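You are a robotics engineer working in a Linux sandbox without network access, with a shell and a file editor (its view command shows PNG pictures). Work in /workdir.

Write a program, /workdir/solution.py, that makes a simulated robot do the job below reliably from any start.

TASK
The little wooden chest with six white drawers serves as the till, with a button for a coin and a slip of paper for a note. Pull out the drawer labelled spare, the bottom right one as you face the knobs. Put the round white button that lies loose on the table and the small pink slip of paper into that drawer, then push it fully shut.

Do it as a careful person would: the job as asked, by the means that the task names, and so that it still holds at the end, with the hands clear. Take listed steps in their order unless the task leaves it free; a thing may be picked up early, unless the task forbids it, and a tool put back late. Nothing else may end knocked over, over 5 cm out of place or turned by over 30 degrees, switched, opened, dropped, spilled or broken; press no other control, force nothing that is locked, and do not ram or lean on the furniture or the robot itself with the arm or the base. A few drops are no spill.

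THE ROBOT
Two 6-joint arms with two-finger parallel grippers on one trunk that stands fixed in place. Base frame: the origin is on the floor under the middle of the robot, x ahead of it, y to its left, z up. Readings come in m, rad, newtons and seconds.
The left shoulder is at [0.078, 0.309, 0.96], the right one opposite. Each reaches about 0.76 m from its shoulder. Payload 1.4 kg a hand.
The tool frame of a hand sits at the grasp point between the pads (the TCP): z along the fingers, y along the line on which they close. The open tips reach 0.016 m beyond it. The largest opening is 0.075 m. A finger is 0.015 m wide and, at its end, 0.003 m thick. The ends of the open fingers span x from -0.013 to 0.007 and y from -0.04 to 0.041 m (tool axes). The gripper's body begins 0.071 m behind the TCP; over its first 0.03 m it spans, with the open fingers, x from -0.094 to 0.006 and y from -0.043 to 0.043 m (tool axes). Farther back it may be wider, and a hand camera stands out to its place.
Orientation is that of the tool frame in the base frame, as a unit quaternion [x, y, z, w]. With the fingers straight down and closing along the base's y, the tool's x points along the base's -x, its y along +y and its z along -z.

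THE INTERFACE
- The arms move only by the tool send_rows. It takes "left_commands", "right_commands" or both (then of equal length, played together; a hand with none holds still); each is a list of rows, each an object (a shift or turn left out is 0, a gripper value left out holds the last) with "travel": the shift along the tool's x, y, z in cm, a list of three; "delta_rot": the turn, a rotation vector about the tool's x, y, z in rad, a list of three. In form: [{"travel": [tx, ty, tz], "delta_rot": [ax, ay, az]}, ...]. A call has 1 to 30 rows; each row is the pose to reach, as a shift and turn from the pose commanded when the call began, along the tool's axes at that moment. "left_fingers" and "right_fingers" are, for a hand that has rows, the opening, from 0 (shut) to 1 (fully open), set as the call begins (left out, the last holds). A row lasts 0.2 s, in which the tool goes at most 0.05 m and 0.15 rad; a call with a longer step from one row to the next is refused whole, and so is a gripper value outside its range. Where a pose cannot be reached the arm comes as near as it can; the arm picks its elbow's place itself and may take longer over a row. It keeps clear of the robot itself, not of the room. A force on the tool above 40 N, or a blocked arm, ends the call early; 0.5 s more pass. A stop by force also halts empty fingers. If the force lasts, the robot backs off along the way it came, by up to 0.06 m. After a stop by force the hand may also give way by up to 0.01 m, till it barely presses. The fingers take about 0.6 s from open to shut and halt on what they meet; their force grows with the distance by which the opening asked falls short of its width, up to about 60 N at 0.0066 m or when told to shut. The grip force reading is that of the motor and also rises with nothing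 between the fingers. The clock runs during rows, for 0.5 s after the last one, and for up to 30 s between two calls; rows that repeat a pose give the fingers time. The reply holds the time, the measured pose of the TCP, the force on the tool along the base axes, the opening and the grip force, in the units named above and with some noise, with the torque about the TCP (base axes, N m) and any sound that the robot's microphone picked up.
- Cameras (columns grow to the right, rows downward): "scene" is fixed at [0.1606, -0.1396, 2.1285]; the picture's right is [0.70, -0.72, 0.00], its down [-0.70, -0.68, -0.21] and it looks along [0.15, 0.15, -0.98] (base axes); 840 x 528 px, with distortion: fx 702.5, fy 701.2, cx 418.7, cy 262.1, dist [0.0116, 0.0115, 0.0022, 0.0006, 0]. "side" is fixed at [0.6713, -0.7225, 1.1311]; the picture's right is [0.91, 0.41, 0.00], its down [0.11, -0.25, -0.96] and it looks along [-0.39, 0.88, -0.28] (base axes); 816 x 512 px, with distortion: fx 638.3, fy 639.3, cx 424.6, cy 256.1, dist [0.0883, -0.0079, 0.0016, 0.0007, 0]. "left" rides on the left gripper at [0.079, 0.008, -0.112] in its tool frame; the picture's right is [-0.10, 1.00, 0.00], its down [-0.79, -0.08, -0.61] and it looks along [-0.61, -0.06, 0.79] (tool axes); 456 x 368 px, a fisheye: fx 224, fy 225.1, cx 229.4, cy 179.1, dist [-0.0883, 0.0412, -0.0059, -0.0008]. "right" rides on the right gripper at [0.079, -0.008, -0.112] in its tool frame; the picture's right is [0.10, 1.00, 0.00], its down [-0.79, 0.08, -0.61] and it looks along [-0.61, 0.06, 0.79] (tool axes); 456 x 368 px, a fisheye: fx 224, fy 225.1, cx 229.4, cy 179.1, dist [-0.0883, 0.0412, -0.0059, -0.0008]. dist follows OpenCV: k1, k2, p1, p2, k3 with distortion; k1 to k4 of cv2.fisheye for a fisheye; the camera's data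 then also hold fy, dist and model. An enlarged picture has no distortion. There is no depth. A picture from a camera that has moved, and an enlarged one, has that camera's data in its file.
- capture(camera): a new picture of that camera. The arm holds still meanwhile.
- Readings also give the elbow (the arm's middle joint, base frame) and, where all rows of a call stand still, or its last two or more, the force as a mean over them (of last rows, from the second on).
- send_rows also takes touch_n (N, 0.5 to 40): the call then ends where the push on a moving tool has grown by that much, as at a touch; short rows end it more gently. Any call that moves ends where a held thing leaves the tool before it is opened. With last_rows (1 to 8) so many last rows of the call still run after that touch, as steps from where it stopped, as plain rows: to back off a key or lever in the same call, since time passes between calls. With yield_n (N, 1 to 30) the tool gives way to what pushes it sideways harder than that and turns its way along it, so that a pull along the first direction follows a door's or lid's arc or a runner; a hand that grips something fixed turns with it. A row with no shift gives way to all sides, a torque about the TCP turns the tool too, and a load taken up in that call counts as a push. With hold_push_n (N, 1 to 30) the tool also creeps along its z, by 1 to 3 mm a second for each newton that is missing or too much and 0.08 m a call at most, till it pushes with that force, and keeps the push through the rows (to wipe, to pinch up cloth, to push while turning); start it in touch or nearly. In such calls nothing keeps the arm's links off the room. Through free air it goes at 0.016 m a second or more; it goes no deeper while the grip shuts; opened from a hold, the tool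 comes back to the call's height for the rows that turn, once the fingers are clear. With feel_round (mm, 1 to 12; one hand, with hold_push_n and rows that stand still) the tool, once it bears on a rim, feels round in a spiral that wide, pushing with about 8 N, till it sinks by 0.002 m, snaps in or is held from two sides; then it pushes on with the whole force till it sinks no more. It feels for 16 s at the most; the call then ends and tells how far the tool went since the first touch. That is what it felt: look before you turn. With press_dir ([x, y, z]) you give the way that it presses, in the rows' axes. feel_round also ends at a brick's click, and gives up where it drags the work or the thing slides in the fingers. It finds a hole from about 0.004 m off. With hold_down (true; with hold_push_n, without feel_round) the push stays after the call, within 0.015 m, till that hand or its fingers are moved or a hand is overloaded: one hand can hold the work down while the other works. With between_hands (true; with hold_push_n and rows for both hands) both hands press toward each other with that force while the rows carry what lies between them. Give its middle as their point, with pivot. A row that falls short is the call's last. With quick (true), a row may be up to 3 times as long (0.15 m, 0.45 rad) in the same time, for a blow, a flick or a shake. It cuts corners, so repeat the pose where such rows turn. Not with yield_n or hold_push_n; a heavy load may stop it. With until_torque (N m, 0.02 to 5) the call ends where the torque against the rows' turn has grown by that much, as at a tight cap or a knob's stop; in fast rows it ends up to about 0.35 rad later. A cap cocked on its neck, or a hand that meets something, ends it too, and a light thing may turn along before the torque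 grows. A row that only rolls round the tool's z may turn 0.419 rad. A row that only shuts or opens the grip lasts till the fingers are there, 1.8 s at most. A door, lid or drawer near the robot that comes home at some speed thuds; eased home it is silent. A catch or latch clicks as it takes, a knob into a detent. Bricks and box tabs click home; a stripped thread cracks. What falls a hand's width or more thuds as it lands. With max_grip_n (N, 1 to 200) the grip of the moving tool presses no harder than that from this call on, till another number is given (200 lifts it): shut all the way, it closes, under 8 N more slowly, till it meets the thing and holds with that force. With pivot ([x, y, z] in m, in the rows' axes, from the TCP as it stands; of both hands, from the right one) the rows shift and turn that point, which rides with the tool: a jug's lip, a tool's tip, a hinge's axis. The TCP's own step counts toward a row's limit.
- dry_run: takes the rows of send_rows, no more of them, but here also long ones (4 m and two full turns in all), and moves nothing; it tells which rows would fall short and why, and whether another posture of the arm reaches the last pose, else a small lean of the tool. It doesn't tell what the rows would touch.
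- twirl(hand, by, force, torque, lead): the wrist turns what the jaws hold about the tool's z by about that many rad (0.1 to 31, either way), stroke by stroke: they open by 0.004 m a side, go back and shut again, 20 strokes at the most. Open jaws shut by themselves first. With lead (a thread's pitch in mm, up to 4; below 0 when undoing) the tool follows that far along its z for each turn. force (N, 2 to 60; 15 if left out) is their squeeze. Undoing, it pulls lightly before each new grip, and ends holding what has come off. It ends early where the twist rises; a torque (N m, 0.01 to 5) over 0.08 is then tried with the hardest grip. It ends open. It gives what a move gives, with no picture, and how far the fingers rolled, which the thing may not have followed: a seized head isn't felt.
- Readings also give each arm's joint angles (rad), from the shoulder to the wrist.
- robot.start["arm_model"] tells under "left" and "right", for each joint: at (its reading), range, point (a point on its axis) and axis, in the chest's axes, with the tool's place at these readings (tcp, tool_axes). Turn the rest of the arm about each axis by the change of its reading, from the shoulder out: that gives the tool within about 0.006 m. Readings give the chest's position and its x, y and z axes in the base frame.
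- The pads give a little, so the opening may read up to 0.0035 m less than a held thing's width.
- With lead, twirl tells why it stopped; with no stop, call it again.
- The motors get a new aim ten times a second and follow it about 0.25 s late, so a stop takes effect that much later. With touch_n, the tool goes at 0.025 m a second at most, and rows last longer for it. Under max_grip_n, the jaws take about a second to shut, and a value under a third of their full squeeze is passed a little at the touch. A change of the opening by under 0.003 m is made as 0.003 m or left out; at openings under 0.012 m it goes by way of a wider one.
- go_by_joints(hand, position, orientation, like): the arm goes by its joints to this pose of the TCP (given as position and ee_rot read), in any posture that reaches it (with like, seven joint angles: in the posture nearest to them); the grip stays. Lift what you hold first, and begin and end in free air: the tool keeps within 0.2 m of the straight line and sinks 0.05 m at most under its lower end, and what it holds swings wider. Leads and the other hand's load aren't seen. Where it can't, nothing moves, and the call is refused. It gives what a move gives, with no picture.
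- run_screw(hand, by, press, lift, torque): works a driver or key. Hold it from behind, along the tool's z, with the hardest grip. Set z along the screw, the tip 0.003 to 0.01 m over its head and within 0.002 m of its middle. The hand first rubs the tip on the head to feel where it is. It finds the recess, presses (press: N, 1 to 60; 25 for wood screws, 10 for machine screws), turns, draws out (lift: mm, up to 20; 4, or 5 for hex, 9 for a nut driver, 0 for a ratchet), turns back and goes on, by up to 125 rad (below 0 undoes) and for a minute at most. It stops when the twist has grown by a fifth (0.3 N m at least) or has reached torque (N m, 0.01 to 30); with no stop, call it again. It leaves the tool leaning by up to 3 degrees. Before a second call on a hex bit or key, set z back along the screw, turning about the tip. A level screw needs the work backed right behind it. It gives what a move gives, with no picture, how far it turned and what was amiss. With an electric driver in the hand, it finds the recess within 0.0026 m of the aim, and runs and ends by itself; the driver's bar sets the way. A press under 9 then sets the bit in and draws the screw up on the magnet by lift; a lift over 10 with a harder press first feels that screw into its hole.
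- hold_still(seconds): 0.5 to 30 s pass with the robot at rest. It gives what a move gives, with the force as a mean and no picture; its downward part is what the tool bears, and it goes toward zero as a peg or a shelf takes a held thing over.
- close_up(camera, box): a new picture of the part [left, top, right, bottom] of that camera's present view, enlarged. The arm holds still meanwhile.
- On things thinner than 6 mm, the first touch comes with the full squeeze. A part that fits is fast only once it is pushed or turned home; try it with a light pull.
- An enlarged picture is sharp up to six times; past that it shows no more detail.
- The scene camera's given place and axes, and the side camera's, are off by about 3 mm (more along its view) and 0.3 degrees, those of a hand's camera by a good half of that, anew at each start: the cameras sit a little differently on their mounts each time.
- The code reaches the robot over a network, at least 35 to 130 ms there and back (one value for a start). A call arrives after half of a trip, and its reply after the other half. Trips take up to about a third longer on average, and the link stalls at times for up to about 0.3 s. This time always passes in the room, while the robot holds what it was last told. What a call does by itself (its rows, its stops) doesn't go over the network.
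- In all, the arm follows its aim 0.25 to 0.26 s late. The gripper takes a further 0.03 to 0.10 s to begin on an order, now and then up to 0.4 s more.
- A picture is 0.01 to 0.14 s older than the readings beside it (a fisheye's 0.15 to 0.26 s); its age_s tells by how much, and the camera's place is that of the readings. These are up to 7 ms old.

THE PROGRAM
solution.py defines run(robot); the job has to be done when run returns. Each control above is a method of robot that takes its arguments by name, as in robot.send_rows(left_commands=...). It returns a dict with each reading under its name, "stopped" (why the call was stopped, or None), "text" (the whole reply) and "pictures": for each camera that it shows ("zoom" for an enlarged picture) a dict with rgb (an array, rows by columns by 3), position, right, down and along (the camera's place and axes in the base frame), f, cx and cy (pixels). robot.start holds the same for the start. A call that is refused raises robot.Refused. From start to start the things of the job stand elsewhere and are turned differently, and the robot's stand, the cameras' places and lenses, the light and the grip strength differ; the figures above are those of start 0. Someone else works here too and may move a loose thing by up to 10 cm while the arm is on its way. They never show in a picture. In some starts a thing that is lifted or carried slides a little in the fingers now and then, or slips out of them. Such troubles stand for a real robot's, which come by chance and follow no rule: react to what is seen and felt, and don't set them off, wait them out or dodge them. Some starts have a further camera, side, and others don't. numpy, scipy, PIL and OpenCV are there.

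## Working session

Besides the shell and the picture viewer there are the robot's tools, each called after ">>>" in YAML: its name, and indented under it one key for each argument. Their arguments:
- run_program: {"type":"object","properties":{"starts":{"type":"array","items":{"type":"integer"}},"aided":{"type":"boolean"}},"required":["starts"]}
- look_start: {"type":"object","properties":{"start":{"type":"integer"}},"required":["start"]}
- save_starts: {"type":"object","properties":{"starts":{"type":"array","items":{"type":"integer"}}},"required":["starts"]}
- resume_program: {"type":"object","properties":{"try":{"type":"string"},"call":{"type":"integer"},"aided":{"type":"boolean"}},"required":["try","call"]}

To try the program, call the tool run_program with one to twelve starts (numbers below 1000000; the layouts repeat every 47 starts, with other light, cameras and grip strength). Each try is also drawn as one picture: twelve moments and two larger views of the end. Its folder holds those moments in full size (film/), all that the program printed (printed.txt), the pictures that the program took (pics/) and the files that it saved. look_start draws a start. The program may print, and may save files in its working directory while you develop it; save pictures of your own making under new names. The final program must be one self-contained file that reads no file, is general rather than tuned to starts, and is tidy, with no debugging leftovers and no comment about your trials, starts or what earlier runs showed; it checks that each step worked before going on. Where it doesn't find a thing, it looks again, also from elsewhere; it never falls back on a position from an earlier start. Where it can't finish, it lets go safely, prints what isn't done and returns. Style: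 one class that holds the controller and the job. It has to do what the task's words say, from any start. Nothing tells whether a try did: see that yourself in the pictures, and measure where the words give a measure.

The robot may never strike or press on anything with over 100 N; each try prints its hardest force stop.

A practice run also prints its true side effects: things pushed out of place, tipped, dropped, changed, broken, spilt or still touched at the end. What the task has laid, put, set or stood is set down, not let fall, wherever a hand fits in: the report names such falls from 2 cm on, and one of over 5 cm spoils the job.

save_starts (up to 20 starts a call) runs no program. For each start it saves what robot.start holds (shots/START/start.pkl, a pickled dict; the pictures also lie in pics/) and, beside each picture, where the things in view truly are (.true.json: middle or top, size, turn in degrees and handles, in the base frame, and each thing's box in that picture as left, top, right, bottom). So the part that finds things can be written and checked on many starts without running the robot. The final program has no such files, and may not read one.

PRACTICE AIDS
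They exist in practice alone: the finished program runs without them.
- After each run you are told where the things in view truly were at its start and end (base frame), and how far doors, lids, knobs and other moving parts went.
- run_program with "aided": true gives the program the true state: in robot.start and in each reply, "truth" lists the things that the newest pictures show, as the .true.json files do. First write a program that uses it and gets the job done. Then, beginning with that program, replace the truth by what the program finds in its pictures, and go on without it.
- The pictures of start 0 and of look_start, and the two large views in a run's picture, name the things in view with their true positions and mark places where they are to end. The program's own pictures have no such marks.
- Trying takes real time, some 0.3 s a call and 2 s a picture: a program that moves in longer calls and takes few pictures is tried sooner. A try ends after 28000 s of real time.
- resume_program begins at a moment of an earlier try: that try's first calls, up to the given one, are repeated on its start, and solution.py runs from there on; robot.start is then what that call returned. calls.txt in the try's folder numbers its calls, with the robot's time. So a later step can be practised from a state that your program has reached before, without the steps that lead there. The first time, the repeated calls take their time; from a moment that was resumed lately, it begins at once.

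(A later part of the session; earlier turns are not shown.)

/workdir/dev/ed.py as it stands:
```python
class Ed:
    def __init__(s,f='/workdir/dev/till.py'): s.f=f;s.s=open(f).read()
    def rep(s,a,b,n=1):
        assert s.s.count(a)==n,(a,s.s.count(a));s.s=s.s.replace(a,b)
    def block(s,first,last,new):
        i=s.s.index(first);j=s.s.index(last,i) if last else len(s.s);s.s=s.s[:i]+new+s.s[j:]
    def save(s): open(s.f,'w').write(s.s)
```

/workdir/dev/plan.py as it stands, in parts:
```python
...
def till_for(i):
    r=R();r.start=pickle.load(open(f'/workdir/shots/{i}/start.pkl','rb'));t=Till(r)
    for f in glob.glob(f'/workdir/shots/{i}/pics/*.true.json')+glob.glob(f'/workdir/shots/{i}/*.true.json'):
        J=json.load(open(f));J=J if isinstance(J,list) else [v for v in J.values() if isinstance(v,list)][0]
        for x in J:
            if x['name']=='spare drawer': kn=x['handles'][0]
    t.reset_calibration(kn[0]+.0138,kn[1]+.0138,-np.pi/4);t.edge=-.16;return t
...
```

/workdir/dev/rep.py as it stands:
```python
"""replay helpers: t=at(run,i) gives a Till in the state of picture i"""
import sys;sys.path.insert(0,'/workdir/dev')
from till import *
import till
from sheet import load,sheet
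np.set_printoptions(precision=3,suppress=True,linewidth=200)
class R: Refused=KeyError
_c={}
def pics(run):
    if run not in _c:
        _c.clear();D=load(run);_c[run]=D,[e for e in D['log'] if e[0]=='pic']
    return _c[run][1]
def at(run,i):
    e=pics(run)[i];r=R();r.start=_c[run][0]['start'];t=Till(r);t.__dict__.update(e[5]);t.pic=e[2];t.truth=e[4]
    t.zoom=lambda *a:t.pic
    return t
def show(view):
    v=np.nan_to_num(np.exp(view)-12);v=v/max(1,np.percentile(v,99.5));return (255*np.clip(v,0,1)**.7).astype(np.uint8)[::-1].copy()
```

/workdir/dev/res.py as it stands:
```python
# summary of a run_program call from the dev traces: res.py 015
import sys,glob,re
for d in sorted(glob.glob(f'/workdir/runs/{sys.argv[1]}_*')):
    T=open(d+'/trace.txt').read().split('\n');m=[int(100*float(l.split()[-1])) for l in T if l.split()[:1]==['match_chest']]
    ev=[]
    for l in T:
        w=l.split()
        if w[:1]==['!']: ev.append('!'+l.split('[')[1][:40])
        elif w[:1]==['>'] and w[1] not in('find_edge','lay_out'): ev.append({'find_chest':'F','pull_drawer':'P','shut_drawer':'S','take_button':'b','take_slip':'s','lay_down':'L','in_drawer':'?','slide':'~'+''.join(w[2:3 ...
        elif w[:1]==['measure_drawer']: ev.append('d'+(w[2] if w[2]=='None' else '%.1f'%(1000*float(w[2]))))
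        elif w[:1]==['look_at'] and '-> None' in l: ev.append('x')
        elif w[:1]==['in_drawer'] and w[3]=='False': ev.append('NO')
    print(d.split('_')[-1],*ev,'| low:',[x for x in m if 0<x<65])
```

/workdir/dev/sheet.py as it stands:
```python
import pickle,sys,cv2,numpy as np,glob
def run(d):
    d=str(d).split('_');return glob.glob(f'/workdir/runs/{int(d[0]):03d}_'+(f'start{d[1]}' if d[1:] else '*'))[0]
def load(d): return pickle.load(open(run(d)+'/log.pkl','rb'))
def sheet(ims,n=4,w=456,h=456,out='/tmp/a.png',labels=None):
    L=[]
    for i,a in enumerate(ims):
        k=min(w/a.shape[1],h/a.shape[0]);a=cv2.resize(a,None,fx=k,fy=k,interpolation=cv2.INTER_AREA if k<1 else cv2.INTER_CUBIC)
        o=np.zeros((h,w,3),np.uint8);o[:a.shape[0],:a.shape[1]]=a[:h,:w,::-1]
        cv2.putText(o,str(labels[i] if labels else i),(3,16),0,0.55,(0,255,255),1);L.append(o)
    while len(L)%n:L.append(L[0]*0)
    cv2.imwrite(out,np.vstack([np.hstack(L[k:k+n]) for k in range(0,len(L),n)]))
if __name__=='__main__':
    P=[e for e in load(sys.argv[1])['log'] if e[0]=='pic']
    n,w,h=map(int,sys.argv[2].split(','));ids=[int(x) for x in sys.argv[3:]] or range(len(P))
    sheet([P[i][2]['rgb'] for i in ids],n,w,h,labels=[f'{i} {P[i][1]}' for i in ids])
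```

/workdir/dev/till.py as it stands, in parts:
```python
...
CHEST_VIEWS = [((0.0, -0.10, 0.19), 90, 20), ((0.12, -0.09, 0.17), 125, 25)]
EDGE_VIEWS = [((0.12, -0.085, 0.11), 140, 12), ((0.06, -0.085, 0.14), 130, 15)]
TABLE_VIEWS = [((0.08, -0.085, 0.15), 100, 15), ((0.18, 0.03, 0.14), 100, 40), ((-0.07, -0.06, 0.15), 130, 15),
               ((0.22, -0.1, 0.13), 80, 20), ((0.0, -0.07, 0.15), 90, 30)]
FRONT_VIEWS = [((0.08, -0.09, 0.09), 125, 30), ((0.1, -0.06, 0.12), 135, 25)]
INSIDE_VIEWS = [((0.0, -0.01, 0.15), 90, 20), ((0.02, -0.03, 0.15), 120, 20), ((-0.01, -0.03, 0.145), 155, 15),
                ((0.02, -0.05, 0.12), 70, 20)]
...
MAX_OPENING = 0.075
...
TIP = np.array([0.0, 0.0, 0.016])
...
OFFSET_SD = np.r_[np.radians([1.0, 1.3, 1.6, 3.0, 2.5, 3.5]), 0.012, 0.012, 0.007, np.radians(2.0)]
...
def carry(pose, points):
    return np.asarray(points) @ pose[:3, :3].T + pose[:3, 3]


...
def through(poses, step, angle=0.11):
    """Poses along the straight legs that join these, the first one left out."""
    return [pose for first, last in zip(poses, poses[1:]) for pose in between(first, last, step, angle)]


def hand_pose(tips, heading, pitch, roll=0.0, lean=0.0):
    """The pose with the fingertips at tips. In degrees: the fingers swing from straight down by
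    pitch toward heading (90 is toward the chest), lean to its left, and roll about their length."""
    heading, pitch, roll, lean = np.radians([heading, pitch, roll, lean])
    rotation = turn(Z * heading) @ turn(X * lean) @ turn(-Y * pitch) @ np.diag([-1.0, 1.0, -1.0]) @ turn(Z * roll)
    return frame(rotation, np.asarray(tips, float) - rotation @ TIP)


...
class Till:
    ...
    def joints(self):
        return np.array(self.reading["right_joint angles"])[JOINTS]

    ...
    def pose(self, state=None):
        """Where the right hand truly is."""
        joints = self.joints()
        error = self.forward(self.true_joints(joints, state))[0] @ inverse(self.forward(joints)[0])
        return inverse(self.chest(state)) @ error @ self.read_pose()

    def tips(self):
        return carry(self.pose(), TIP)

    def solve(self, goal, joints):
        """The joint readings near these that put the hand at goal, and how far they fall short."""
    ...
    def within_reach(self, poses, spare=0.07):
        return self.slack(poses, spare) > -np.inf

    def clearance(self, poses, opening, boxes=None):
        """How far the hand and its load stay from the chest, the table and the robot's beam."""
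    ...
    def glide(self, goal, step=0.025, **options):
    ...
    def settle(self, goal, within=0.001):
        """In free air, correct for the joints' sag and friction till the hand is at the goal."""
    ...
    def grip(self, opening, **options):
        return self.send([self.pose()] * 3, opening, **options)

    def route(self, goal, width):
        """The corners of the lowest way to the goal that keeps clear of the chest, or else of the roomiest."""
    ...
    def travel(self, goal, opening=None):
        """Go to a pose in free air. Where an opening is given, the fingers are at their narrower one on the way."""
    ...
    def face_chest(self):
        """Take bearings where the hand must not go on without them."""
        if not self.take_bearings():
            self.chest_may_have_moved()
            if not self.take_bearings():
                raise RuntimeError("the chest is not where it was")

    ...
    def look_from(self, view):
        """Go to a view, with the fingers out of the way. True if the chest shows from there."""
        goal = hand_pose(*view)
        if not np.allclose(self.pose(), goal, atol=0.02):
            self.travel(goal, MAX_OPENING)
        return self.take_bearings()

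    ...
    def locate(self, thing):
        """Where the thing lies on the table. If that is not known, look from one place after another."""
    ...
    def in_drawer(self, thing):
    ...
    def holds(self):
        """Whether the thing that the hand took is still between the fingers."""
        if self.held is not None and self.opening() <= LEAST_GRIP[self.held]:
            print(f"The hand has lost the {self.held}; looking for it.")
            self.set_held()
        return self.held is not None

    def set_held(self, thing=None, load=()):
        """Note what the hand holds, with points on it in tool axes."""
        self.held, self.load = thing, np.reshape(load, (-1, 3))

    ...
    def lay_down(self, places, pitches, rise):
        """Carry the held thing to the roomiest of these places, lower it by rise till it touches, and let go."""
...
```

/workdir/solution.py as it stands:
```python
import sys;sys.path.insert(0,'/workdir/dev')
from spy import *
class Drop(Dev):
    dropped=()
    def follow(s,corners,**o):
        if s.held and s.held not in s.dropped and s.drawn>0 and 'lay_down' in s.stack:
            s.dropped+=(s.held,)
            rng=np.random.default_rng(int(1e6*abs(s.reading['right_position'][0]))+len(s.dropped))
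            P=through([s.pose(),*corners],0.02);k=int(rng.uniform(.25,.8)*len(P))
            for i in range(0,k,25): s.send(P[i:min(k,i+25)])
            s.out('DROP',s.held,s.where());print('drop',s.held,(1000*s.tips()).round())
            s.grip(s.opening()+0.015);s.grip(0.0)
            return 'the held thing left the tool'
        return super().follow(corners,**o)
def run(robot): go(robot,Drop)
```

>>> run_program:
  starts: [235,237,245,247]
  aided: true

```text
start 235: the program ran to its end; ended at 347 s after 274 calls; force stops 0; side effects: none; picture: runs/028_start235/film.png
truly, at the start (base frame, m): spare drawer middle [0.459, 0.03, 0.782], slid to 0.0 (shut 0.0, open 0.095); button middle [0.594, -0.138, 0.762], turned 123.0 degrees; pink offcut of collage paper middle [0.276, 0.035, 0.761], its own corners [[0.276, 0.006, 0.76], [0.301, 0.05, 0.76], [0.275, 0.065, 0.76], [0.25, 0.021, 0.76]], 100% lying open; buds drawer middle [0.312, 0.177, 0.838], slid to 0.0 (shut 0.0, open 0.095); blossoms drawer middle [0.386, 0.103, 0.838], slid to 0.0 (shut 0.0, open 0.095); trim chest middle [0.399, 0.117, 0.819], turned -45.0 degrees; glue sticks drawer middle [0.312, 0.177, 0.782], slid to 0.0 (shut 0.0, open 0.095); cameos drawer middle [0.386, 0.103, 0.782], slid to 0.0 (shut 0.0, open 0.095); buttons drawer middle [0.459, 0.03, 0.838], slid to 0.0 (shut 0.0, open 0.095); pearl-trimmed dress form middle [0.581, 0.315, 0.872], turned -57.0 degrees; peach-rose dress form middle [0.503, 0.361, 0.779], turned -38.0 degrees; white paper rose middle [0.627, 0.018, 0.772], turned -180.0 degrees; white paper rose middle [0.66, -0.016, 0.772], turned -82.0 degrees
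truly, at the end (base frame, m): spare drawer middle [0.459, 0.03, 0.782], slid to 0.0 (shut 0.0, open 0.095); button middle [0.46, 0.031, 0.773], turned 98.0 degrees; pink offcut of collage paper middle [0.479, 0.03, 0.774], its own corners [[0.507, 0.037, 0.771], [0.471, 0.002, 0.774], [0.451, 0.024, 0.778], [0.487, 0.058, 0.774]], 100% lying open; buttons drawer middle [0.459, 0.03, 0.838], slid to 0.0 (shut 0.0, open 0.095); brown offcut of collage paper middle [0.283, 0.545, 0.761], its own corners [[0.263, 0.523, 0.76], [0.311, 0.538, 0.76], [0.302, 0.566, 0.76], [0.254, 0.552, 0.76]], 100% lying open; papered torso middle [0.171, 0.517, 0.766], turned -45.0 degrees; blossoms drawer middle [0.386, 0.103, 0.838], slid to 0.0 (shut 0.0, open 0.095); pearl flourish middle [0.23, 0.611, 0.762], turned -45.0 degrees; trim chest middle [0.399, 0.117, 0.819], turned -45.0 degrees; white paper rose middle [0.627, 0.018, 0.772], turned -180.0 degrees; white torso middle [0.118, 0.57, 0.766], turned -45.0 degrees; cameos drawer middle [0.386, 0.103, 0.782], slid to 0.0 (shut 0.0, open 0.095); white paper rose middle [0.66, -0.016, 0.772], turned -82.0 degrees; pearl flourish middle [0.201, 0.64, 0.762], turned -45.0 degrees; buds drawer middle [0.312, 0.177, 0.838], slid to 0.0 (shut 0.0, open 0.095); flourish card middle [0.187, 0.654, 0.76], turned -45.0 degrees
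truly, parts that move: spare drawer slides from 0 (shut) to 95 (open) mm: 0 at the start, 0 to 93.9 on the way, 0 at the end; buds drawer slides from 0 (shut) to 95 (open) mm: 0 at the start, 0 to 0 on the way, 0 at the end; blossoms drawer slides from 0 (shut) to 95 (open) mm: 0 at the start, 0 to 0 on the way, 0 at the end; glue sticks drawer slides from 0 (shut) to 95 (open) mm: 0 at the start, 0 to 0 on the way, 0 at the end; cameos drawer slides from 0 (shut) to 95 (open) mm: 0 at the start, 0 to 0 on the way, 0 at the end; buttons drawer slides from 0 (shut) to 95 (open) mm: 0 at the start, 0 to 0 on the way, 0 at the end
drop button [176. -34.  81.]
The hand has lost the button; looking for it.
drop slip [ 69. -94. 105.]
The hand has lost the slip; looking for it.
Done: the button and the slip are in the drawer, and it is shut.

start 237: the program ran to its end; ended at 756 s after 633 calls; force stops 0; side effects: none; picture: runs/028_start237/film.png
truly, at the start (base frame, m): spare drawer middle [0.459, 0.03, 0.782], slid to 0.0 (shut 0.0, open 0.095); button middle [0.487, -0.246, 0.762], turned -58.0 degrees; pink offcut of collage paper middle [0.276, 0.035, 0.761], its own corners [[0.276, 0.006, 0.76], [0.301, 0.05, 0.76], [0.275, 0.065, 0.76], [0.25, 0.021, 0.76]], 100% lying open; brown offcut of collage paper middle [0.283, 0.545, 0.761], its own corners [[0.263, 0.523, 0.76], [0.311, 0.538, 0.76], [0.302, 0.566, 0.76], [0.254, 0.552, 0.76]], 100% lying open; papered torso middle [0.171, 0.517, 0.766], turned -45.0 degrees; buds drawer middle [0.312, 0.177, 0.838], slid to 0.0 (shut 0.0, open 0.095); pearl flourish middle [0.23, 0.611, 0.762], turned -45.0 degrees; buttons drawer middle [0.459, 0.03, 0.838], slid to 0.0 (shut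 0.0, open 0.095); peach-rose dress form middle [0.503, 0.361, 0.779], turned -38.0 degrees; white torso middle [0.118, 0.57, 0.766], turned -45.0 degrees; glue sticks drawer middle [0.312, 0.177, 0.782], slid to 0.0 (shut 0.0, open 0.095); pearl flourish middle [0.201, 0.64, 0.762], turned -45.0 degrees; blossoms drawer middle [0.386, 0.103, 0.838], slid to 0.0 (shut 0.0, open 0.095); pearl-trimmed dress form middle [0.581, 0.315, 0.872], turned -57.0 degrees; flourish card middle [0.187, 0.654, 0.76], turned -45.0 degrees; kraft paper sheet middle [0.534, 0.379, 0.761], its own corners [[0.218, 0.398, 0.76], [0.564, 0.052, 0.76], [0.861, 0.35, 0.76], [0.516, 0.695, 0.76]], 100% lying open
truly, at the end (base frame, m): spare drawer middle [0.46, 0.03, 0.782], slid to 0.0 (shut 0.0, open 0.095); button middle [0.464, 0.033, 0.773], turned -103.0 degrees; pink offcut of collage paper middle [0.475, 0.034, 0.771], its own corners [[0.447, 0.029, 0.771], [0.484, 0.062, 0.772], [0.504, 0.039, 0.772], [0.466, 0.006, 0.771]], 100% lying open; buttons drawer middle [0.46, 0.03, 0.838], slid to 0.0 (shut 0.0, open 0.095); brown offcut of collage paper middle [0.283, 0.545, 0.761], its own corners [[0.263, 0.523, 0.76], [0.311, 0.538, 0.76], [0.302, 0.566, 0.76], [0.254, 0.552, 0.76]], 100% lying open; papered torso middle [0.171, 0.517, 0.766], turned -45.0 degrees; blossoms drawer middle [0.386, 0.104, 0.838], slid to 0.0 (shut 0.0, open 0.095); buds drawer middle [0.313, 0.177, 0.838], slid to 0.0 (shut 0.0, open 0.095); white paper rose middle [0.627, 0.018, 0.772], turned -180.0 degrees; trim chest middle [0.4, 0.117, 0.819], turned -45.0 degrees; pearl flourish middle [0.23, 0.611, 0.762], turned -45.0 degrees; cameos drawer middle [0.386, 0.104, 0.782], slid to 0.0 (shut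 0.0, open 0.095); white paper rose middle [0.66, -0.016, 0.772], turned -82.0 degrees; peach-rose dress form middle [0.503, 0.361, 0.779], turned -38.0 degrees; white torso middle [0.118, 0.57, 0.766], turned -45.0 degrees; green rose tray middle [0.661, 0.018, 0.767], turned -45.0 degrees
truly, parts that move: spare drawer slides from 0 (shut) to 95 (open) mm: 0 at the start, 0 to 94.6 on the way, 0 at the end; buds drawer slides from 0 (shut) to 95 (open) mm: 0 at the start, 0 to 0 on the way, 0 at the end; buttons drawer slides from 0 (shut) to 95 (open) mm: 0 at the start, 0 to 0 on the way, 0 at the end; glue sticks drawer slides from 0 (shut) to 95 (open) mm: 0 at the start, 0 to 0 on the way, 0 at the end; blossoms drawer slides from 0 (shut) to 95 (open) mm: 0 at the start, 0 to 0 on the way, 0 at the end; cameos drawer slides from 0 (shut) to 95 (open) mm: 0 at the start, 0 to 0 on the way, 0 at the end
drop button [ 143. -112.   84.]
The hand has lost the button; looking for it.
drop slip [  91. -103.  103.]
The hand has lost the slip; looking for it.
Not done: the button is not in the drawer.

start 245: the program ran to its end; ended at 402 s after 369 calls; force stops 0; side effects: none; picture: runs/028_start245/film.png
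truly, at the start (base frame, m): spare drawer middle [0.495, 0.065, 0.782], slid to 0.0 (shut 0.0, open 0.095); button middle [0.515, -0.153, 0.762], turned -65.0 degrees; pink offcut of collage paper middle [0.311, 0.071, 0.761], its own corners [[0.312, 0.042, 0.76], [0.337, 0.085, 0.76], [0.311, 0.1, 0.76], [0.286, 0.057, 0.76]], 100% lying open; papered torso middle [0.206, 0.553, 0.766], turned -45.0 degrees; brown offcut of collage paper middle [0.318, 0.58, 0.761], its own corners [[0.298, 0.558, 0.76], [0.346, 0.573, 0.76], [0.337, 0.602, 0.76], [0.29, 0.587, 0.76]], 100% lying open; buds drawer middle [0.348, 0.212, 0.838], slid to 0.0 (shut 0.0, open 0.095); white torso middle [0.153, 0.606, 0.766], turned -45.0 degrees; pearl flourish middle [0.265, 0.647, 0.762], turned -45.0 degrees; pearl flourish middle [0.236, 0.676, 0.762], turned -45.0 degrees; glue sticks drawer middle [0.348, 0.212, 0.782], slid to 0.0 (shut 0.0, open 0.095); flourish card middle [0.222, 0.69, 0.76], turned -45.0 degrees; buttons drawer middle [0.495, 0.065, 0.838], slid to 0.0 (shut 0.0, open 0.095); rhinestone flourish middle [0.207, 0.704, 0.762], turned -45.0 degrees; bare torso middle [0.1, 0.659, 0.766], turned -45.0 degrees; peach-rose dress form middle [0.539, 0.396, 0.779], turned -38.0 degrees; blossoms drawer middle [0.421, 0.139, 0.838], slid to 0.0 (shut 0.0, open 0.095)
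truly, at the end (base frame, m): spare drawer middle [0.428, -0.002, 0.782], slid to 0.095 (shut 0.0, open 0.095); button middle [0.428, -0.001, 0.773], turned -85.0 degrees; inside of the spare drawer top [0.429, -0.001, 0.77], turned -45.0 degrees; pink offcut of collage paper middle [0.414, -0.036, 0.793], its own corners [[0.396, -0.032, 0.816], [0.412, -0.017, 0.771], [0.433, -0.039, 0.771], [0.416, -0.054, 0.816]], 61% lying open; buttons drawer middle [0.495, 0.065, 0.838], slid to 0.0 (shut 0.0, open 0.095); papered torso middle [0.206, 0.553, 0.766], turned -45.0 degrees; brown offcut of collage paper middle [0.318, 0.58, 0.761], its own corners [[0.298, 0.558, 0.76], [0.346, 0.573, 0.76], [0.337, 0.602, 0.76], [0.29, 0.587, 0.76]], 100% lying open; blossoms drawer middle [0.421, 0.139, 0.838], slid to 0.0 (shut 0.0, open 0.095); white torso middle [0.153, 0.606, 0.766], turned -45.0 degrees; buds drawer middle [0.348, 0.212, 0.838], slid to 0.0 (shut 0.0, open 0.095); white paper rose middle [0.662, 0.054, 0.772], turned -180.0 degrees; pearl flourish middle [0.265, 0.647, 0.762], turned -45.0 degrees; white paper rose middle [0.696, 0.019, 0.772], turned -82.0 degrees; trim chest middle [0.435, 0.152, 0.819], turned -45.0 degrees; cameos drawer middle [0.421, 0.139, 0.782], slid to 0.0 (shut 0.0, open 0.095); pearl flourish middle [0.236, 0.676, 0.762], turned -45.0 degrees
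truly, parts that move: spare drawer slides from 0 (shut) to 95 (open) mm: 0 at the start, 0 to 95 on the way, 95 at the end; buds drawer slides from 0 (shut) to 95 (open) mm: 0 at the start, 0 to 0 on the way, 0 at the end; glue sticks drawer slides from 0 (shut) to 95 (open) mm: 0 at the start, 0 to 0 on the way, 0 at the end; buttons drawer slides from 0 (shut) to 95 (open) mm: 0 at the start, 0 to 0 on the way, 0 at the end; blossoms drawer slides from 0 (shut) to 95 (open) mm: 0 at the start, 0 to 0 on the way, 0 at the end; cameos drawer slides from 0 (shut) to 95 (open) mm: 0 at the start, 0 to 0 on the way, 0 at the end
drop button [141. -92.  85.]
The hand has lost the button; looking for it.
Stopped: row 3 steps farther than a row can; nothing moved
drop slip [ 54. -88. 106.]
The hand has lost the slip; looking for it.
Stopped: row 3 steps farther than a row can; nothing moved
Stopped: row 3 steps farther than a row can; nothing moved
Stopped: row 3 steps farther than a row can; nothing moved
Not done: the slip is not in the drawer; the drawer is not shut.

start 247: the program ran to its end; ended at 356 s after 280 calls; force stops 0; side effects: none; picture: runs/028_start247/film.png
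truly, at the start (base frame, m): spare drawer middle [0.424, 0.065, 0.782], slid to 0.0 (shut 0.0, open 0.095); button middle [0.424, -0.156, 0.762], turned 30.0 degrees; pink offcut of collage paper middle [0.24, 0.071, 0.761], its own corners [[0.241, 0.042, 0.76], [0.266, 0.085, 0.76], [0.24, 0.1, 0.76], [0.215, 0.057, 0.76]], 100% lying open; blossoms drawer middle [0.351, 0.138, 0.838], slid to 0.0 (shut 0.0, open 0.095); buds drawer middle [0.277, 0.212, 0.838], slid to 0.0 (shut 0.0, open 0.095); trim chest middle [0.364, 0.152, 0.819], turned -45.0 degrees; buttons drawer middle [0.424, 0.065, 0.838], slid to 0.0 (shut 0.0, open 0.095); cameos drawer middle [0.351, 0.138, 0.782], slid to 0.0 (shut 0.0, open 0.095); glue sticks drawer middle [0.277, 0.212, 0.782], slid to 0.0 (shut 0.0, open 0.095); pearl-trimmed dress form middle [0.546, 0.35, 0.872], turned -57.0 degrees; white paper rose middle [0.592, 0.053, 0.772], turned -180.0 degrees; peach-rose dress form middle [0.468, 0.396, 0.779], turned -38.0 degrees; white paper rose middle [0.626, 0.088, 0.772], turned -126.0 degrees; green rose tray middle [0.626, 0.053, 0.767], turned -45.0 degrees; white paper rose middle [0.625, 0.019, 0.772], turned -82.0 degrees; kraft paper sheet middle [0.499, 0.414, 0.761], its own corners [[0.183, 0.433, 0.76], [0.528, 0.087, 0.76], [0.826, 0.385, 0.76], [0.481, 0.73, 0.76]], 100% lying open
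truly, at the end (base frame, m): spare drawer middle [0.424, 0.065, 0.782], slid to -0.0 (shut 0.0, open 0.095); button middle [0.426, 0.067, 0.773], turned 20.0 degrees; pink offcut of collage paper middle [0.431, 0.055, 0.774], its own corners [[0.439, 0.083, 0.776], [0.403, 0.048, 0.775], [0.424, 0.027, 0.771], [0.46, 0.062, 0.772]], 100% lying open; buttons drawer middle [0.424, 0.065, 0.838], slid to 0.0001 (shut 0.0, open 0.095); brown offcut of collage paper middle [0.247, 0.58, 0.761], its own corners [[0.228, 0.558, 0.76], [0.276, 0.573, 0.76], [0.267, 0.601, 0.76], [0.219, 0.587, 0.76]], 100% lying open; blossoms drawer middle [0.351, 0.138, 0.838], slid to 0.0 (shut 0.0, open 0.095); buds drawer middle [0.277, 0.212, 0.838], slid to 0.0 (shut 0.0, open 0.095); papered torso middle [0.136, 0.553, 0.766], turned -45.0 degrees; trim chest middle [0.364, 0.152, 0.819], turned -45.0 degrees; white paper rose middle [0.592, 0.053, 0.772], turned -180.0 degrees; peach-rose dress form middle [0.468, 0.396, 0.779], turned -38.0 degrees; cameos drawer middle [0.351, 0.138, 0.782], slid to 0.0 (shut 0.0, open 0.095); white paper rose middle [0.625, 0.019, 0.772], turned -82.0 degrees; pearl-trimmed dress form middle [0.546, 0.35, 0.872], turned -57.0 degrees; pearl flourish middle [0.195, 0.646, 0.762], turned -45.0 degrees; glue sticks drawer middle [0.277, 0.212, 0.782], slid to 0.0 (shut 0.0, open 0.095)
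truly, parts that move: spare drawer slides from 0 (shut) to 95 (open) mm: 0 at the start, 0 to 94.1 on the way, -0 at the end; blossoms drawer slides from 0 (shut) to 95 (open) mm: 0 at the start, 0 to 0 on the way, 0 at the end; buds drawer slides from 0 (shut) to 95 (open) mm: 0 at the start, 0 to 0 on the way, 0 at the end; buttons drawer slides from 0 (shut) to 95 (open) mm: 0 at the start, 0 to 0.1 on the way, 0.1 at the end; cameos drawer slides from 0 (shut) to 95 (open) mm: 0 at the start, 0 to 0 on the way, 0 at the end; glue sticks drawer slides from 0 (shut) to 95 (open) mm: 0 at the start, 0 to 0 on the way, 0 at the end
The hand has lost the button; looking for it.
drop button [ 148. -107.   83.]
The hand has lost the button; looking for it.
drop slip [  86. -103.  103.]
The hand has lost the slip; looking for it.
Done: the button and the slip are in the drawer, and it is shut.
```

```bash
cd /workdir; python3 dev/res.py 028 | cut -c1-330; for s in 237 245 247; do echo == $s; grep -E "^ *(DROP|grip 0 |look_at button.*\] \[|in_drawer|lay_down|take_button|slide b)" runs/028_start$s/trace.txt | head -$([ $s = 247 ] && echo 6 || echo 17) | sed -E 's/ +/ /g; s/cpu.*//; s/\. / /g' | cut -c1-150; done
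```

```text
start235 F d0.0 ~s P d93.5 b L ? NO b x b L ? s ~s s L ? NO s ~s s L ? S d0.0 | low: [59]
start237 F d0.0 ~s P d94.5 b L ? NO x x x x ? NO s ~s s ~s s L ? NO s ~s s L ? S d0.0 P d94.5 b L ? NO x x x ? NO S d0.0 x x x x P d95.0 x x x x ? NO S d0.0 x x x x P d93.5 x x x ? NO S d0.0 | low: [56, 41]
start245 F d0.0 ~s P d95.0 b L ? F d95.0 P b L ? s ~s s L ? F d95.0 x x P x x ? F d95.0 x x P x ? | low: [30]
start247 F d-0.5 ~s P d93.5 b !'stopped in row 4 (right hand): the held b L ? NO b L ? s ~s s L ? NO s ~s s L ? S d0.0 | low: [61, 64]
== 237
 look_at button [ 214 -130 0.] -> [ 213.4 -129.6 0 ] [24/12 t23 tip [ 75.2 -85.2 145.3] h104 p15 w75.0] TRUE b[ 215 -129.8 2 ] s[-132.9 -80.3 1 ] d0 
 grip 0 -> None [68/20 t78 tip [ -3.5 -16.7 24.3] h121 p70 w14.3] 
 look_at button [ 213.4 -129.6 0 ] -> [ 216.8 -135 0 ] [82/24 t96 tip [ 216.4 -137.3 42.4] h109 p16 w36.0] TRUE b[ 215 -129.8 2 ] s[ 145 -112.1 1 ] d9
 grip 0 -> None [86/24 t103 tip [ 218.9 -134.7 2 ] h109 p15 w20.5] 
 take_button -> True [87/24 t105 tip [ 216.4 -149.6 26.7] h114 p14 w20.5] 
DROP button [88/24 t108 tip [ 142.6 -111.7 83.6] h96 p20 w20.5]
 grip 0 -> None [90/24 t111 tip [ 142.4 -111.7 83.6] h96 p20 w0.0] 
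 lay_down L13 (20,25,30,35) -> None [91/24 t113 tip [ -0.6 -44.4 71.7] h89 p35 w0.0] 
 in_drawer button -> False [109/32 t132 tip [ 15.6 -49.1 112.5] h72 p19 w75.0] TRUE b[ 141.4 -105.8 2 ] s[ 145 -112.1 0 ] d94 
 in_drawer button -> False [149/54 t169 tip [ 15.3 -49.7 112.7] h72 p19 w75.0] TRUE b[ 141.4 -105.8 2 ] s[ 145 -112.1 0 ] d94 
 grip 0 -> None [191/63 t218 tip [ 204.8 -161.9 3.4] h90 p72 w1.5] 
DROP slip [193/63 t222 tip [ 90.6 -103.2 103.1] h96 p45 w1.5]
 grip 0 -> None [195/63 t225 tip [ 90.3 -103.9 103.5] h96 p45 w0.0] 
 lay_down L20 (25,32) -> None [196/63 t226 tip [ 9.4 -52.8 107.9] h89 p26 w0.0] 
 in_drawer slip -> False [213/71 t246 tip [ 15.1 -50.4 113.5] h71 p19 w74.7] TRUE b[ 176.1 -123.4 2 ] s[ 88.4 -134.8 1 ] d94 
 grip 0 -> None [248/79 t287 tip [ 197.2 -161.6 3.7] h90 p72 w1.5] 
 lay_down L20 (25,32) -> None [263/80 t307 tip [ 9.7 -54.9 102.9] h90 p25 w10.5] 
== 245
 look_at button [168 -94.5 0 ] -> [167.6 -94.1 0 ] [24/12 t23 tip [ 75.2 -82.7 149 ] h102 p15 w74.9] TRUE b[168.3 -94.5 2 ] s[-134.4 -80.3 1 ] d0 
 grip 0 -> None [68/20 t76 tip [ -1.1 -13.8 23.9] h120 p70 w14.5] 
 look_at button [167.6 -94.1 0 ] -> [170.6 -96.5 0 ] [82/24 t94 tip [ 168.9 -101.9 43.2] h109 p15 w36.0] TRUE b[168.3 -94.5 2 ] s[141.4 -46.4 1 ] d95 
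 grip 0 -> None [86/24 t101 tip [171.7 -93.1 2.6] h108 p16 w20.5] 
 take_button -> True [87/24 t102 tip [ 172.6 -106.6 26 ] h111 p15 w20.5] 
DROP button [88/24 t105 tip [140.8 -92.2 85.5] h101 p19 w20.5]
 grip 0 -> None [90/24 t108 tip [140.2 -92.1 85.5] h102 p19 w0.0] 
 lay_down L13 (20,25,30,35) -> None [91/24 t109 tip [ 1.8 -45.9 72.2] h90 p34 w0.0] 
 look_at button [140 -94.5 0 ] -> [140 -94.9 0 ] [129/40 t147 tip [ 76.5 -84.5 146.1] h103 p15 w74.9] TRUE b[139.3 -95.2 2 ] s[141.4 -46.4 1 ] d95 
 look_at button [140 -94.9 0 ] -> [142 -96.5 0 ] [137/45 t153 tip [ 148.7 -100.2 53.8] h104 p16 w35.6] TRUE b[139.3 -95.2 2 ] s[141.4 -46.4 1 ] d95 
 grip 0 -> None [141/45 t160 tip [141.7 -91.7 1.4] h109 p16 w20.5] 
 take_button -> True [142/45 t162 tip [ 139.5 -102.3 27.3] h112 p15 w20.5] 
 lay_down L13 (20,25,30,35) -> None [157/46 t179 tip [ -0.8 -45.8 72 ] h90 p35 w26.7] 
 in_drawer button -> True [163/48 t185 tip [ -0.5 -9.9 151.9] h91 p21 w74.6] TRUE b[ -0.7 -48.5 13 ] s[141.4 -46.4 1 ] d95 
 grip 0 -> None [197/53 t225 tip [ 191 -163.5 2.9] h90 p72 w1.7] 
DROP slip [199/53 t230 tip [ 54 -87.8 105.7] h94 p38 w1.7]
 grip 0 -> None [201/53 t233 tip [ 54.1 -88.1 105.4] h93 p37 w0.0] 
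== 247
 look_at button [ 156 -110 0.] -> [ 155.6 -110 0 ] [25/12 t27 tip [ 74.8 -86 147.3] h102 p14 w75.0] TRUE b[ 156.3 -110.7 2 ] s[-134.4 -80.3 1 ] d0 
 grip 0 -> None [70/20 t83 tip [ -0.6 -13.7 24.1] h120 p70 w14.4] 
 look_at button [ 155.6 -110 0 ] -> [ 158.2 -114.4 0 ] [84/24 t101 tip [ 157.6 -118.2 41.6] h111 p15 w35.6] TRUE b[ 156.3 -110.7 2 ] s[149.2 -38.6 1 ]
 grip 0 -> None [88/24 t108 tip [ 161.8 -110.2 1.7] h106 p15 w20.4] 
 take_button -> True [89/24 t110 tip [ 161.1 -119 9.1] h110 p13 w0.0] 
 look_at button [ 160 -100 0.] -> [160 -99.6 0 ] [95/27 t114 tip [ 79.7 -85.4 144.3] h101 p15 w74.9] TRUE b[ 159.8 -100.1 2 ] s[149.2 -38.6 1 ] d94 
```

```bash
cd /workdir; grep -A14 -m1 "> in_drawer" runs/028_start245/trace.txt | sed -E 's/ +/ /g' | cut -c1-120; cd dev; python3 - <<'EOF'
from rep import *
run='28_245';P=pics(run)
i=[k for k,e in enumerate(P) if e[1].split('/')[-1]=='in_drawer']
i=[k for k in i if k<34][-1];t=at(run,i);print(i,1000*t.tips(),t.joints(),t.limits.T)
for view in INSIDE_VIEWS[2:]:
    goal=hand_pose(*view);print(view,t.solve(goal,t.home))
    C=t.route(goal,.075);print([ (1000*carry(c,TIP)).round() for c in C])
    j=t.joints()
    for p in through([t.pose(),*C],.025):
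        j,s=t.solve(p,j);print('  ',j,'%.4f'%s)
EOF
```

```text
 > in_drawer button
 grip 0.075 -> None [94/24 t115 tip [ 3. -7. 151.3] h91 p20 w74.9] 
 travel A 0.075 -> None [94/24 t115 tip [ 3. -7. 151.3] h91 p20 w74.9] 
 match_chest 0.7508
 flat button 0.001 0.50
 travel A 0.075 -> None [98/26 t118 tip [ 18. -29.5 141.4] h119 p19 w74.9] 
 match_chest 0.7821
 flat button 0.001 0.51
 grip 0.075 -> None [103/28 t123 tip [ 6.1 -32. 145.8] h126 p19 w74.9] 
 travel A 0.075 -> None [105/28 t126 tip [123.3 -88.2 173.8] h124 p25 w74.9] 
 > find_chest
 travel A 0.075 -> None [107/29 t130 tip [ -0.9 -100.1 192.3] h91 p20 w74.9] 
 match_chest 0.7532
 travel A 0.075 -> None [110/30 t134 tip [119.6 -90.3 175.6] h123 p25 w74.9] 
 match_chest 0.8333
27 [ 16.633 -29.797 139.947] [ 0.618  0.887  0.805  1.255  1.377 -0.618] [[-2.583 -1.536  0.035 -1.536  0.035 -2.059]
 [ 3.019  2.059  3.054  1.536  3.107  2.059]]
((-0.01, -0.03, 0.145), 155, 15) (array([ 0.687,  1.136,  0.287,  1.536,  1.342, -1.184]), np.float64(0.047979287852989126))
[array([ 17., -30., 140.]), array([  3., -30., 145.]), array([-10., -30., 145.]), array([-10., -30., 145.])]
   [ 0.618  0.883  0.811  1.251  1.376 -0.617] 0.0000
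   [ 0.631  0.865  0.837  1.244  1.37  -0.71 ] 0.0000
   [ 0.643  0.848  0.863  1.239  1.365 -0.803] 0.0000
   [ 0.656  0.831  0.888  1.235  1.361 -0.897] 0.0000
   [ 0.665  0.9    0.757  1.35   1.35  -0.994] 0.0000
   [ 0.676  0.991  0.583  1.488  1.344 -1.09 ] 0.0000
   [ 0.687  1.136  0.287  1.536  1.342 -1.184] 0.0480
   [ 0.687  1.136  0.287  1.536  1.342 -1.184] 0.0480
((0.02, -0.05, 0.12), 70, 20) (array([0.639, 0.71 , 1.203, 0.948, 1.655, 0.228]), np.float64(2.8548516445971924e-06))
[array([ 17., -30., 140.]), array([ 20., -50., 120.]), array([ 20., -50., 120.])]
   [ 0.618  0.883  0.811  1.251  1.376 -0.617] 0.0000
   [ 0.62   0.846  0.891  1.184  1.405 -0.509] 0.0000
   [ 0.622  0.815  0.958  1.128  1.436 -0.403] 0.0000
   [ 0.624  0.789  1.015  1.08   1.47  -0.297] 0.0000
   [ 0.627  0.767  1.065  1.04   1.506 -0.191] 0.0000
   [ 0.63   0.748  1.108  1.007  1.542 -0.086] 0.0000
   [0.633 0.733 1.145 0.981 1.58  0.018] 0.0000
   [0.636 0.72  1.176 0.961 1.618 0.123] 0.0000
   [0.639 0.71  1.203 0.948 1.655 0.228] 0.0000
   [0.639 0.71  1.203 0.948 1.655 0.228] 0.0000
```

```bash
cd /workdir/dev; cat > /tmp/e.py <<'EOF'
import sys;sys.path.insert(0,'/workdir/dev')
from ed import Ed
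e=Ed()
e.rep("self.within_reach(poses[2::3], 0.0)","self.within_reach([*poses[2::3], goal], 0.0)")
e.block('''        """Go to a view, with the fingers out''','''        if not np.allclose(self.pose(), goal, atol=0.02):''','''        """Go to a view, with the fingers out of the way and pitched further where the wrist needs it.
        True if the chest shows from there."""
        tips, heading, pitch = view
        goals = (hand_pose(tips, heading, pitch + more) for more in range(0, 21, 4))
        goal = next((goal for goal in goals if self.within_reach([goal], 0.03)), None)
        if goal is None:
            return False
''')
e.rep("((-0.01, -0.03, 0.145), 155, 15),","((0.0, -0.055, 0.13), 155, 16),")
e.rep('''        self.travel(hand_pose(*CHEST_VIEWS[1]), MAX_OPENING)

    def let_go''','''        self.look_from(CHEST_VIEWS[1])

    def let_go''')
e.rep('''                    self.travel(hand_pose(*CHEST_VIEWS[1]), MAX_OPENING)''','''                    self.look_from(CHEST_VIEWS[1])''')
e.rep('''lower it by rise till it touches, and let go."""''','''lower it by rise till it touches, and let go.
        False where the thing was lost on the way."""''')
e.block('''        for _ in range(3):
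            self.travel(way[0])''','''        raise RuntimeError(f"the hand is blocked on its way''','''        for _ in range(3):
            self.travel(way[0])
            if not self.holds():
                return False
            if self.clearance(way, wide) < 0.02:
                self.face_chest()
            self.settle(way[0])
            laid = not any(self.glide(pose, 0.006) for pose in (way[2], way[4], way[5])) and self.holds()
            if laid:
                self.grip(wide)
                self.set_held()
            for pose in (way[3], way[0]):
                if pose[2, 3] > self.pose()[2, 3]:
                    self.glide(pose, 0.008)
            if not self.holds():
                return laid
''')
e.rep('''        for _ in range(10):
            if self.locate(thing) is None or not take():''','''        laid = False
        for _ in range(10):
            if self.locate(thing) is None or not take():''')
e.rep("                self.lay_down(places, pitches, rise)\n","                laid = self.lay_down(places, pitches, rise)\n")
e.rep("if self.spots[thing] is None and self.in_drawer(thing):","if self.spots[thing] is None and (laid or self.in_drawer(thing)):")
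e.rep('''into the open drawer, and see that it lies there."""''','''into the open drawer, and see that it lies there. One that does not
        show there counts as stowed only if it was laid on the drawer's floor and is nowhere on the table."""''')
e.save()
EOF
python3 /tmp/e.py; python3 - <<'EOF'
from plan import *
import collections
rng=np.random.default_rng(0)
for name in 'CHEST_VIEWS EDGE_VIEWS TABLE_VIEWS FRONT_VIEWS INSIDE_VIEWS'.split():
    o=[]
    for tips,h,p in globals()[name]:
        c=collections.Counter();cl=1
        for i in (0,1,10,12):
            t=till_for(i);t.drawn=.094
            for k in range(25):
                t.state[:6]=rng.normal(size=6)*OFFSET_SD[:6]
                m=next((m for m in range(0,21,4) if t.within_reach([hand_pose(tips,h,p+m)],.03)),None);c[m]+=1
                if m is not None: cl=min(cl,t.clearance([hand_pose(tips,h,p+m)],.075))
        o.append('%s c%.0f'%(dict(c),1000*cl))
    print(name,*o,sep=' | ')
EOF
```

```text
CHEST_VIEWS | {0: 100} c116 | {0: 100} c120
EDGE_VIEWS | {0: 100} c71 | {0: 100} c63
TABLE_VIEWS | {0: 100} c87 | {0: 100} c88 | {0: 100} c42 | {0: 100} c148 | {0: 100} c70
FRONT_VIEWS | {0: 100} c36 | {0: 100} c67
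INSIDE_VIEWS | {0: 100} c32 | {0: 100} c32 | {0: 100} c18 | {0: 100} c26
```

```bash
cd /workdir/dev; cat > /tmp/e.py <<'EOF'
import sys;sys.path.insert(0,'/workdir/dev')
from ed import Ed
e=Ed()
e.block('''        """Go to a view, with the fingers out''','''        if not np.allclose(self.pose(), goal, atol=0.02):''','''        """Go to a view, with the fingers out of the way. True if it is within reach and the chest shows from there."""
        goal = hand_pose(*view)
        if not self.within_reach([goal], 0.0):
            return False
''')
e.save()
EOF
python3 /tmp/e.py; awk 'length>120{print FILENAME": "FNR": "length}' till.py; cp till.py till_v7.py; cp ../solution.py droptest.py
```

```text
(no output)
```

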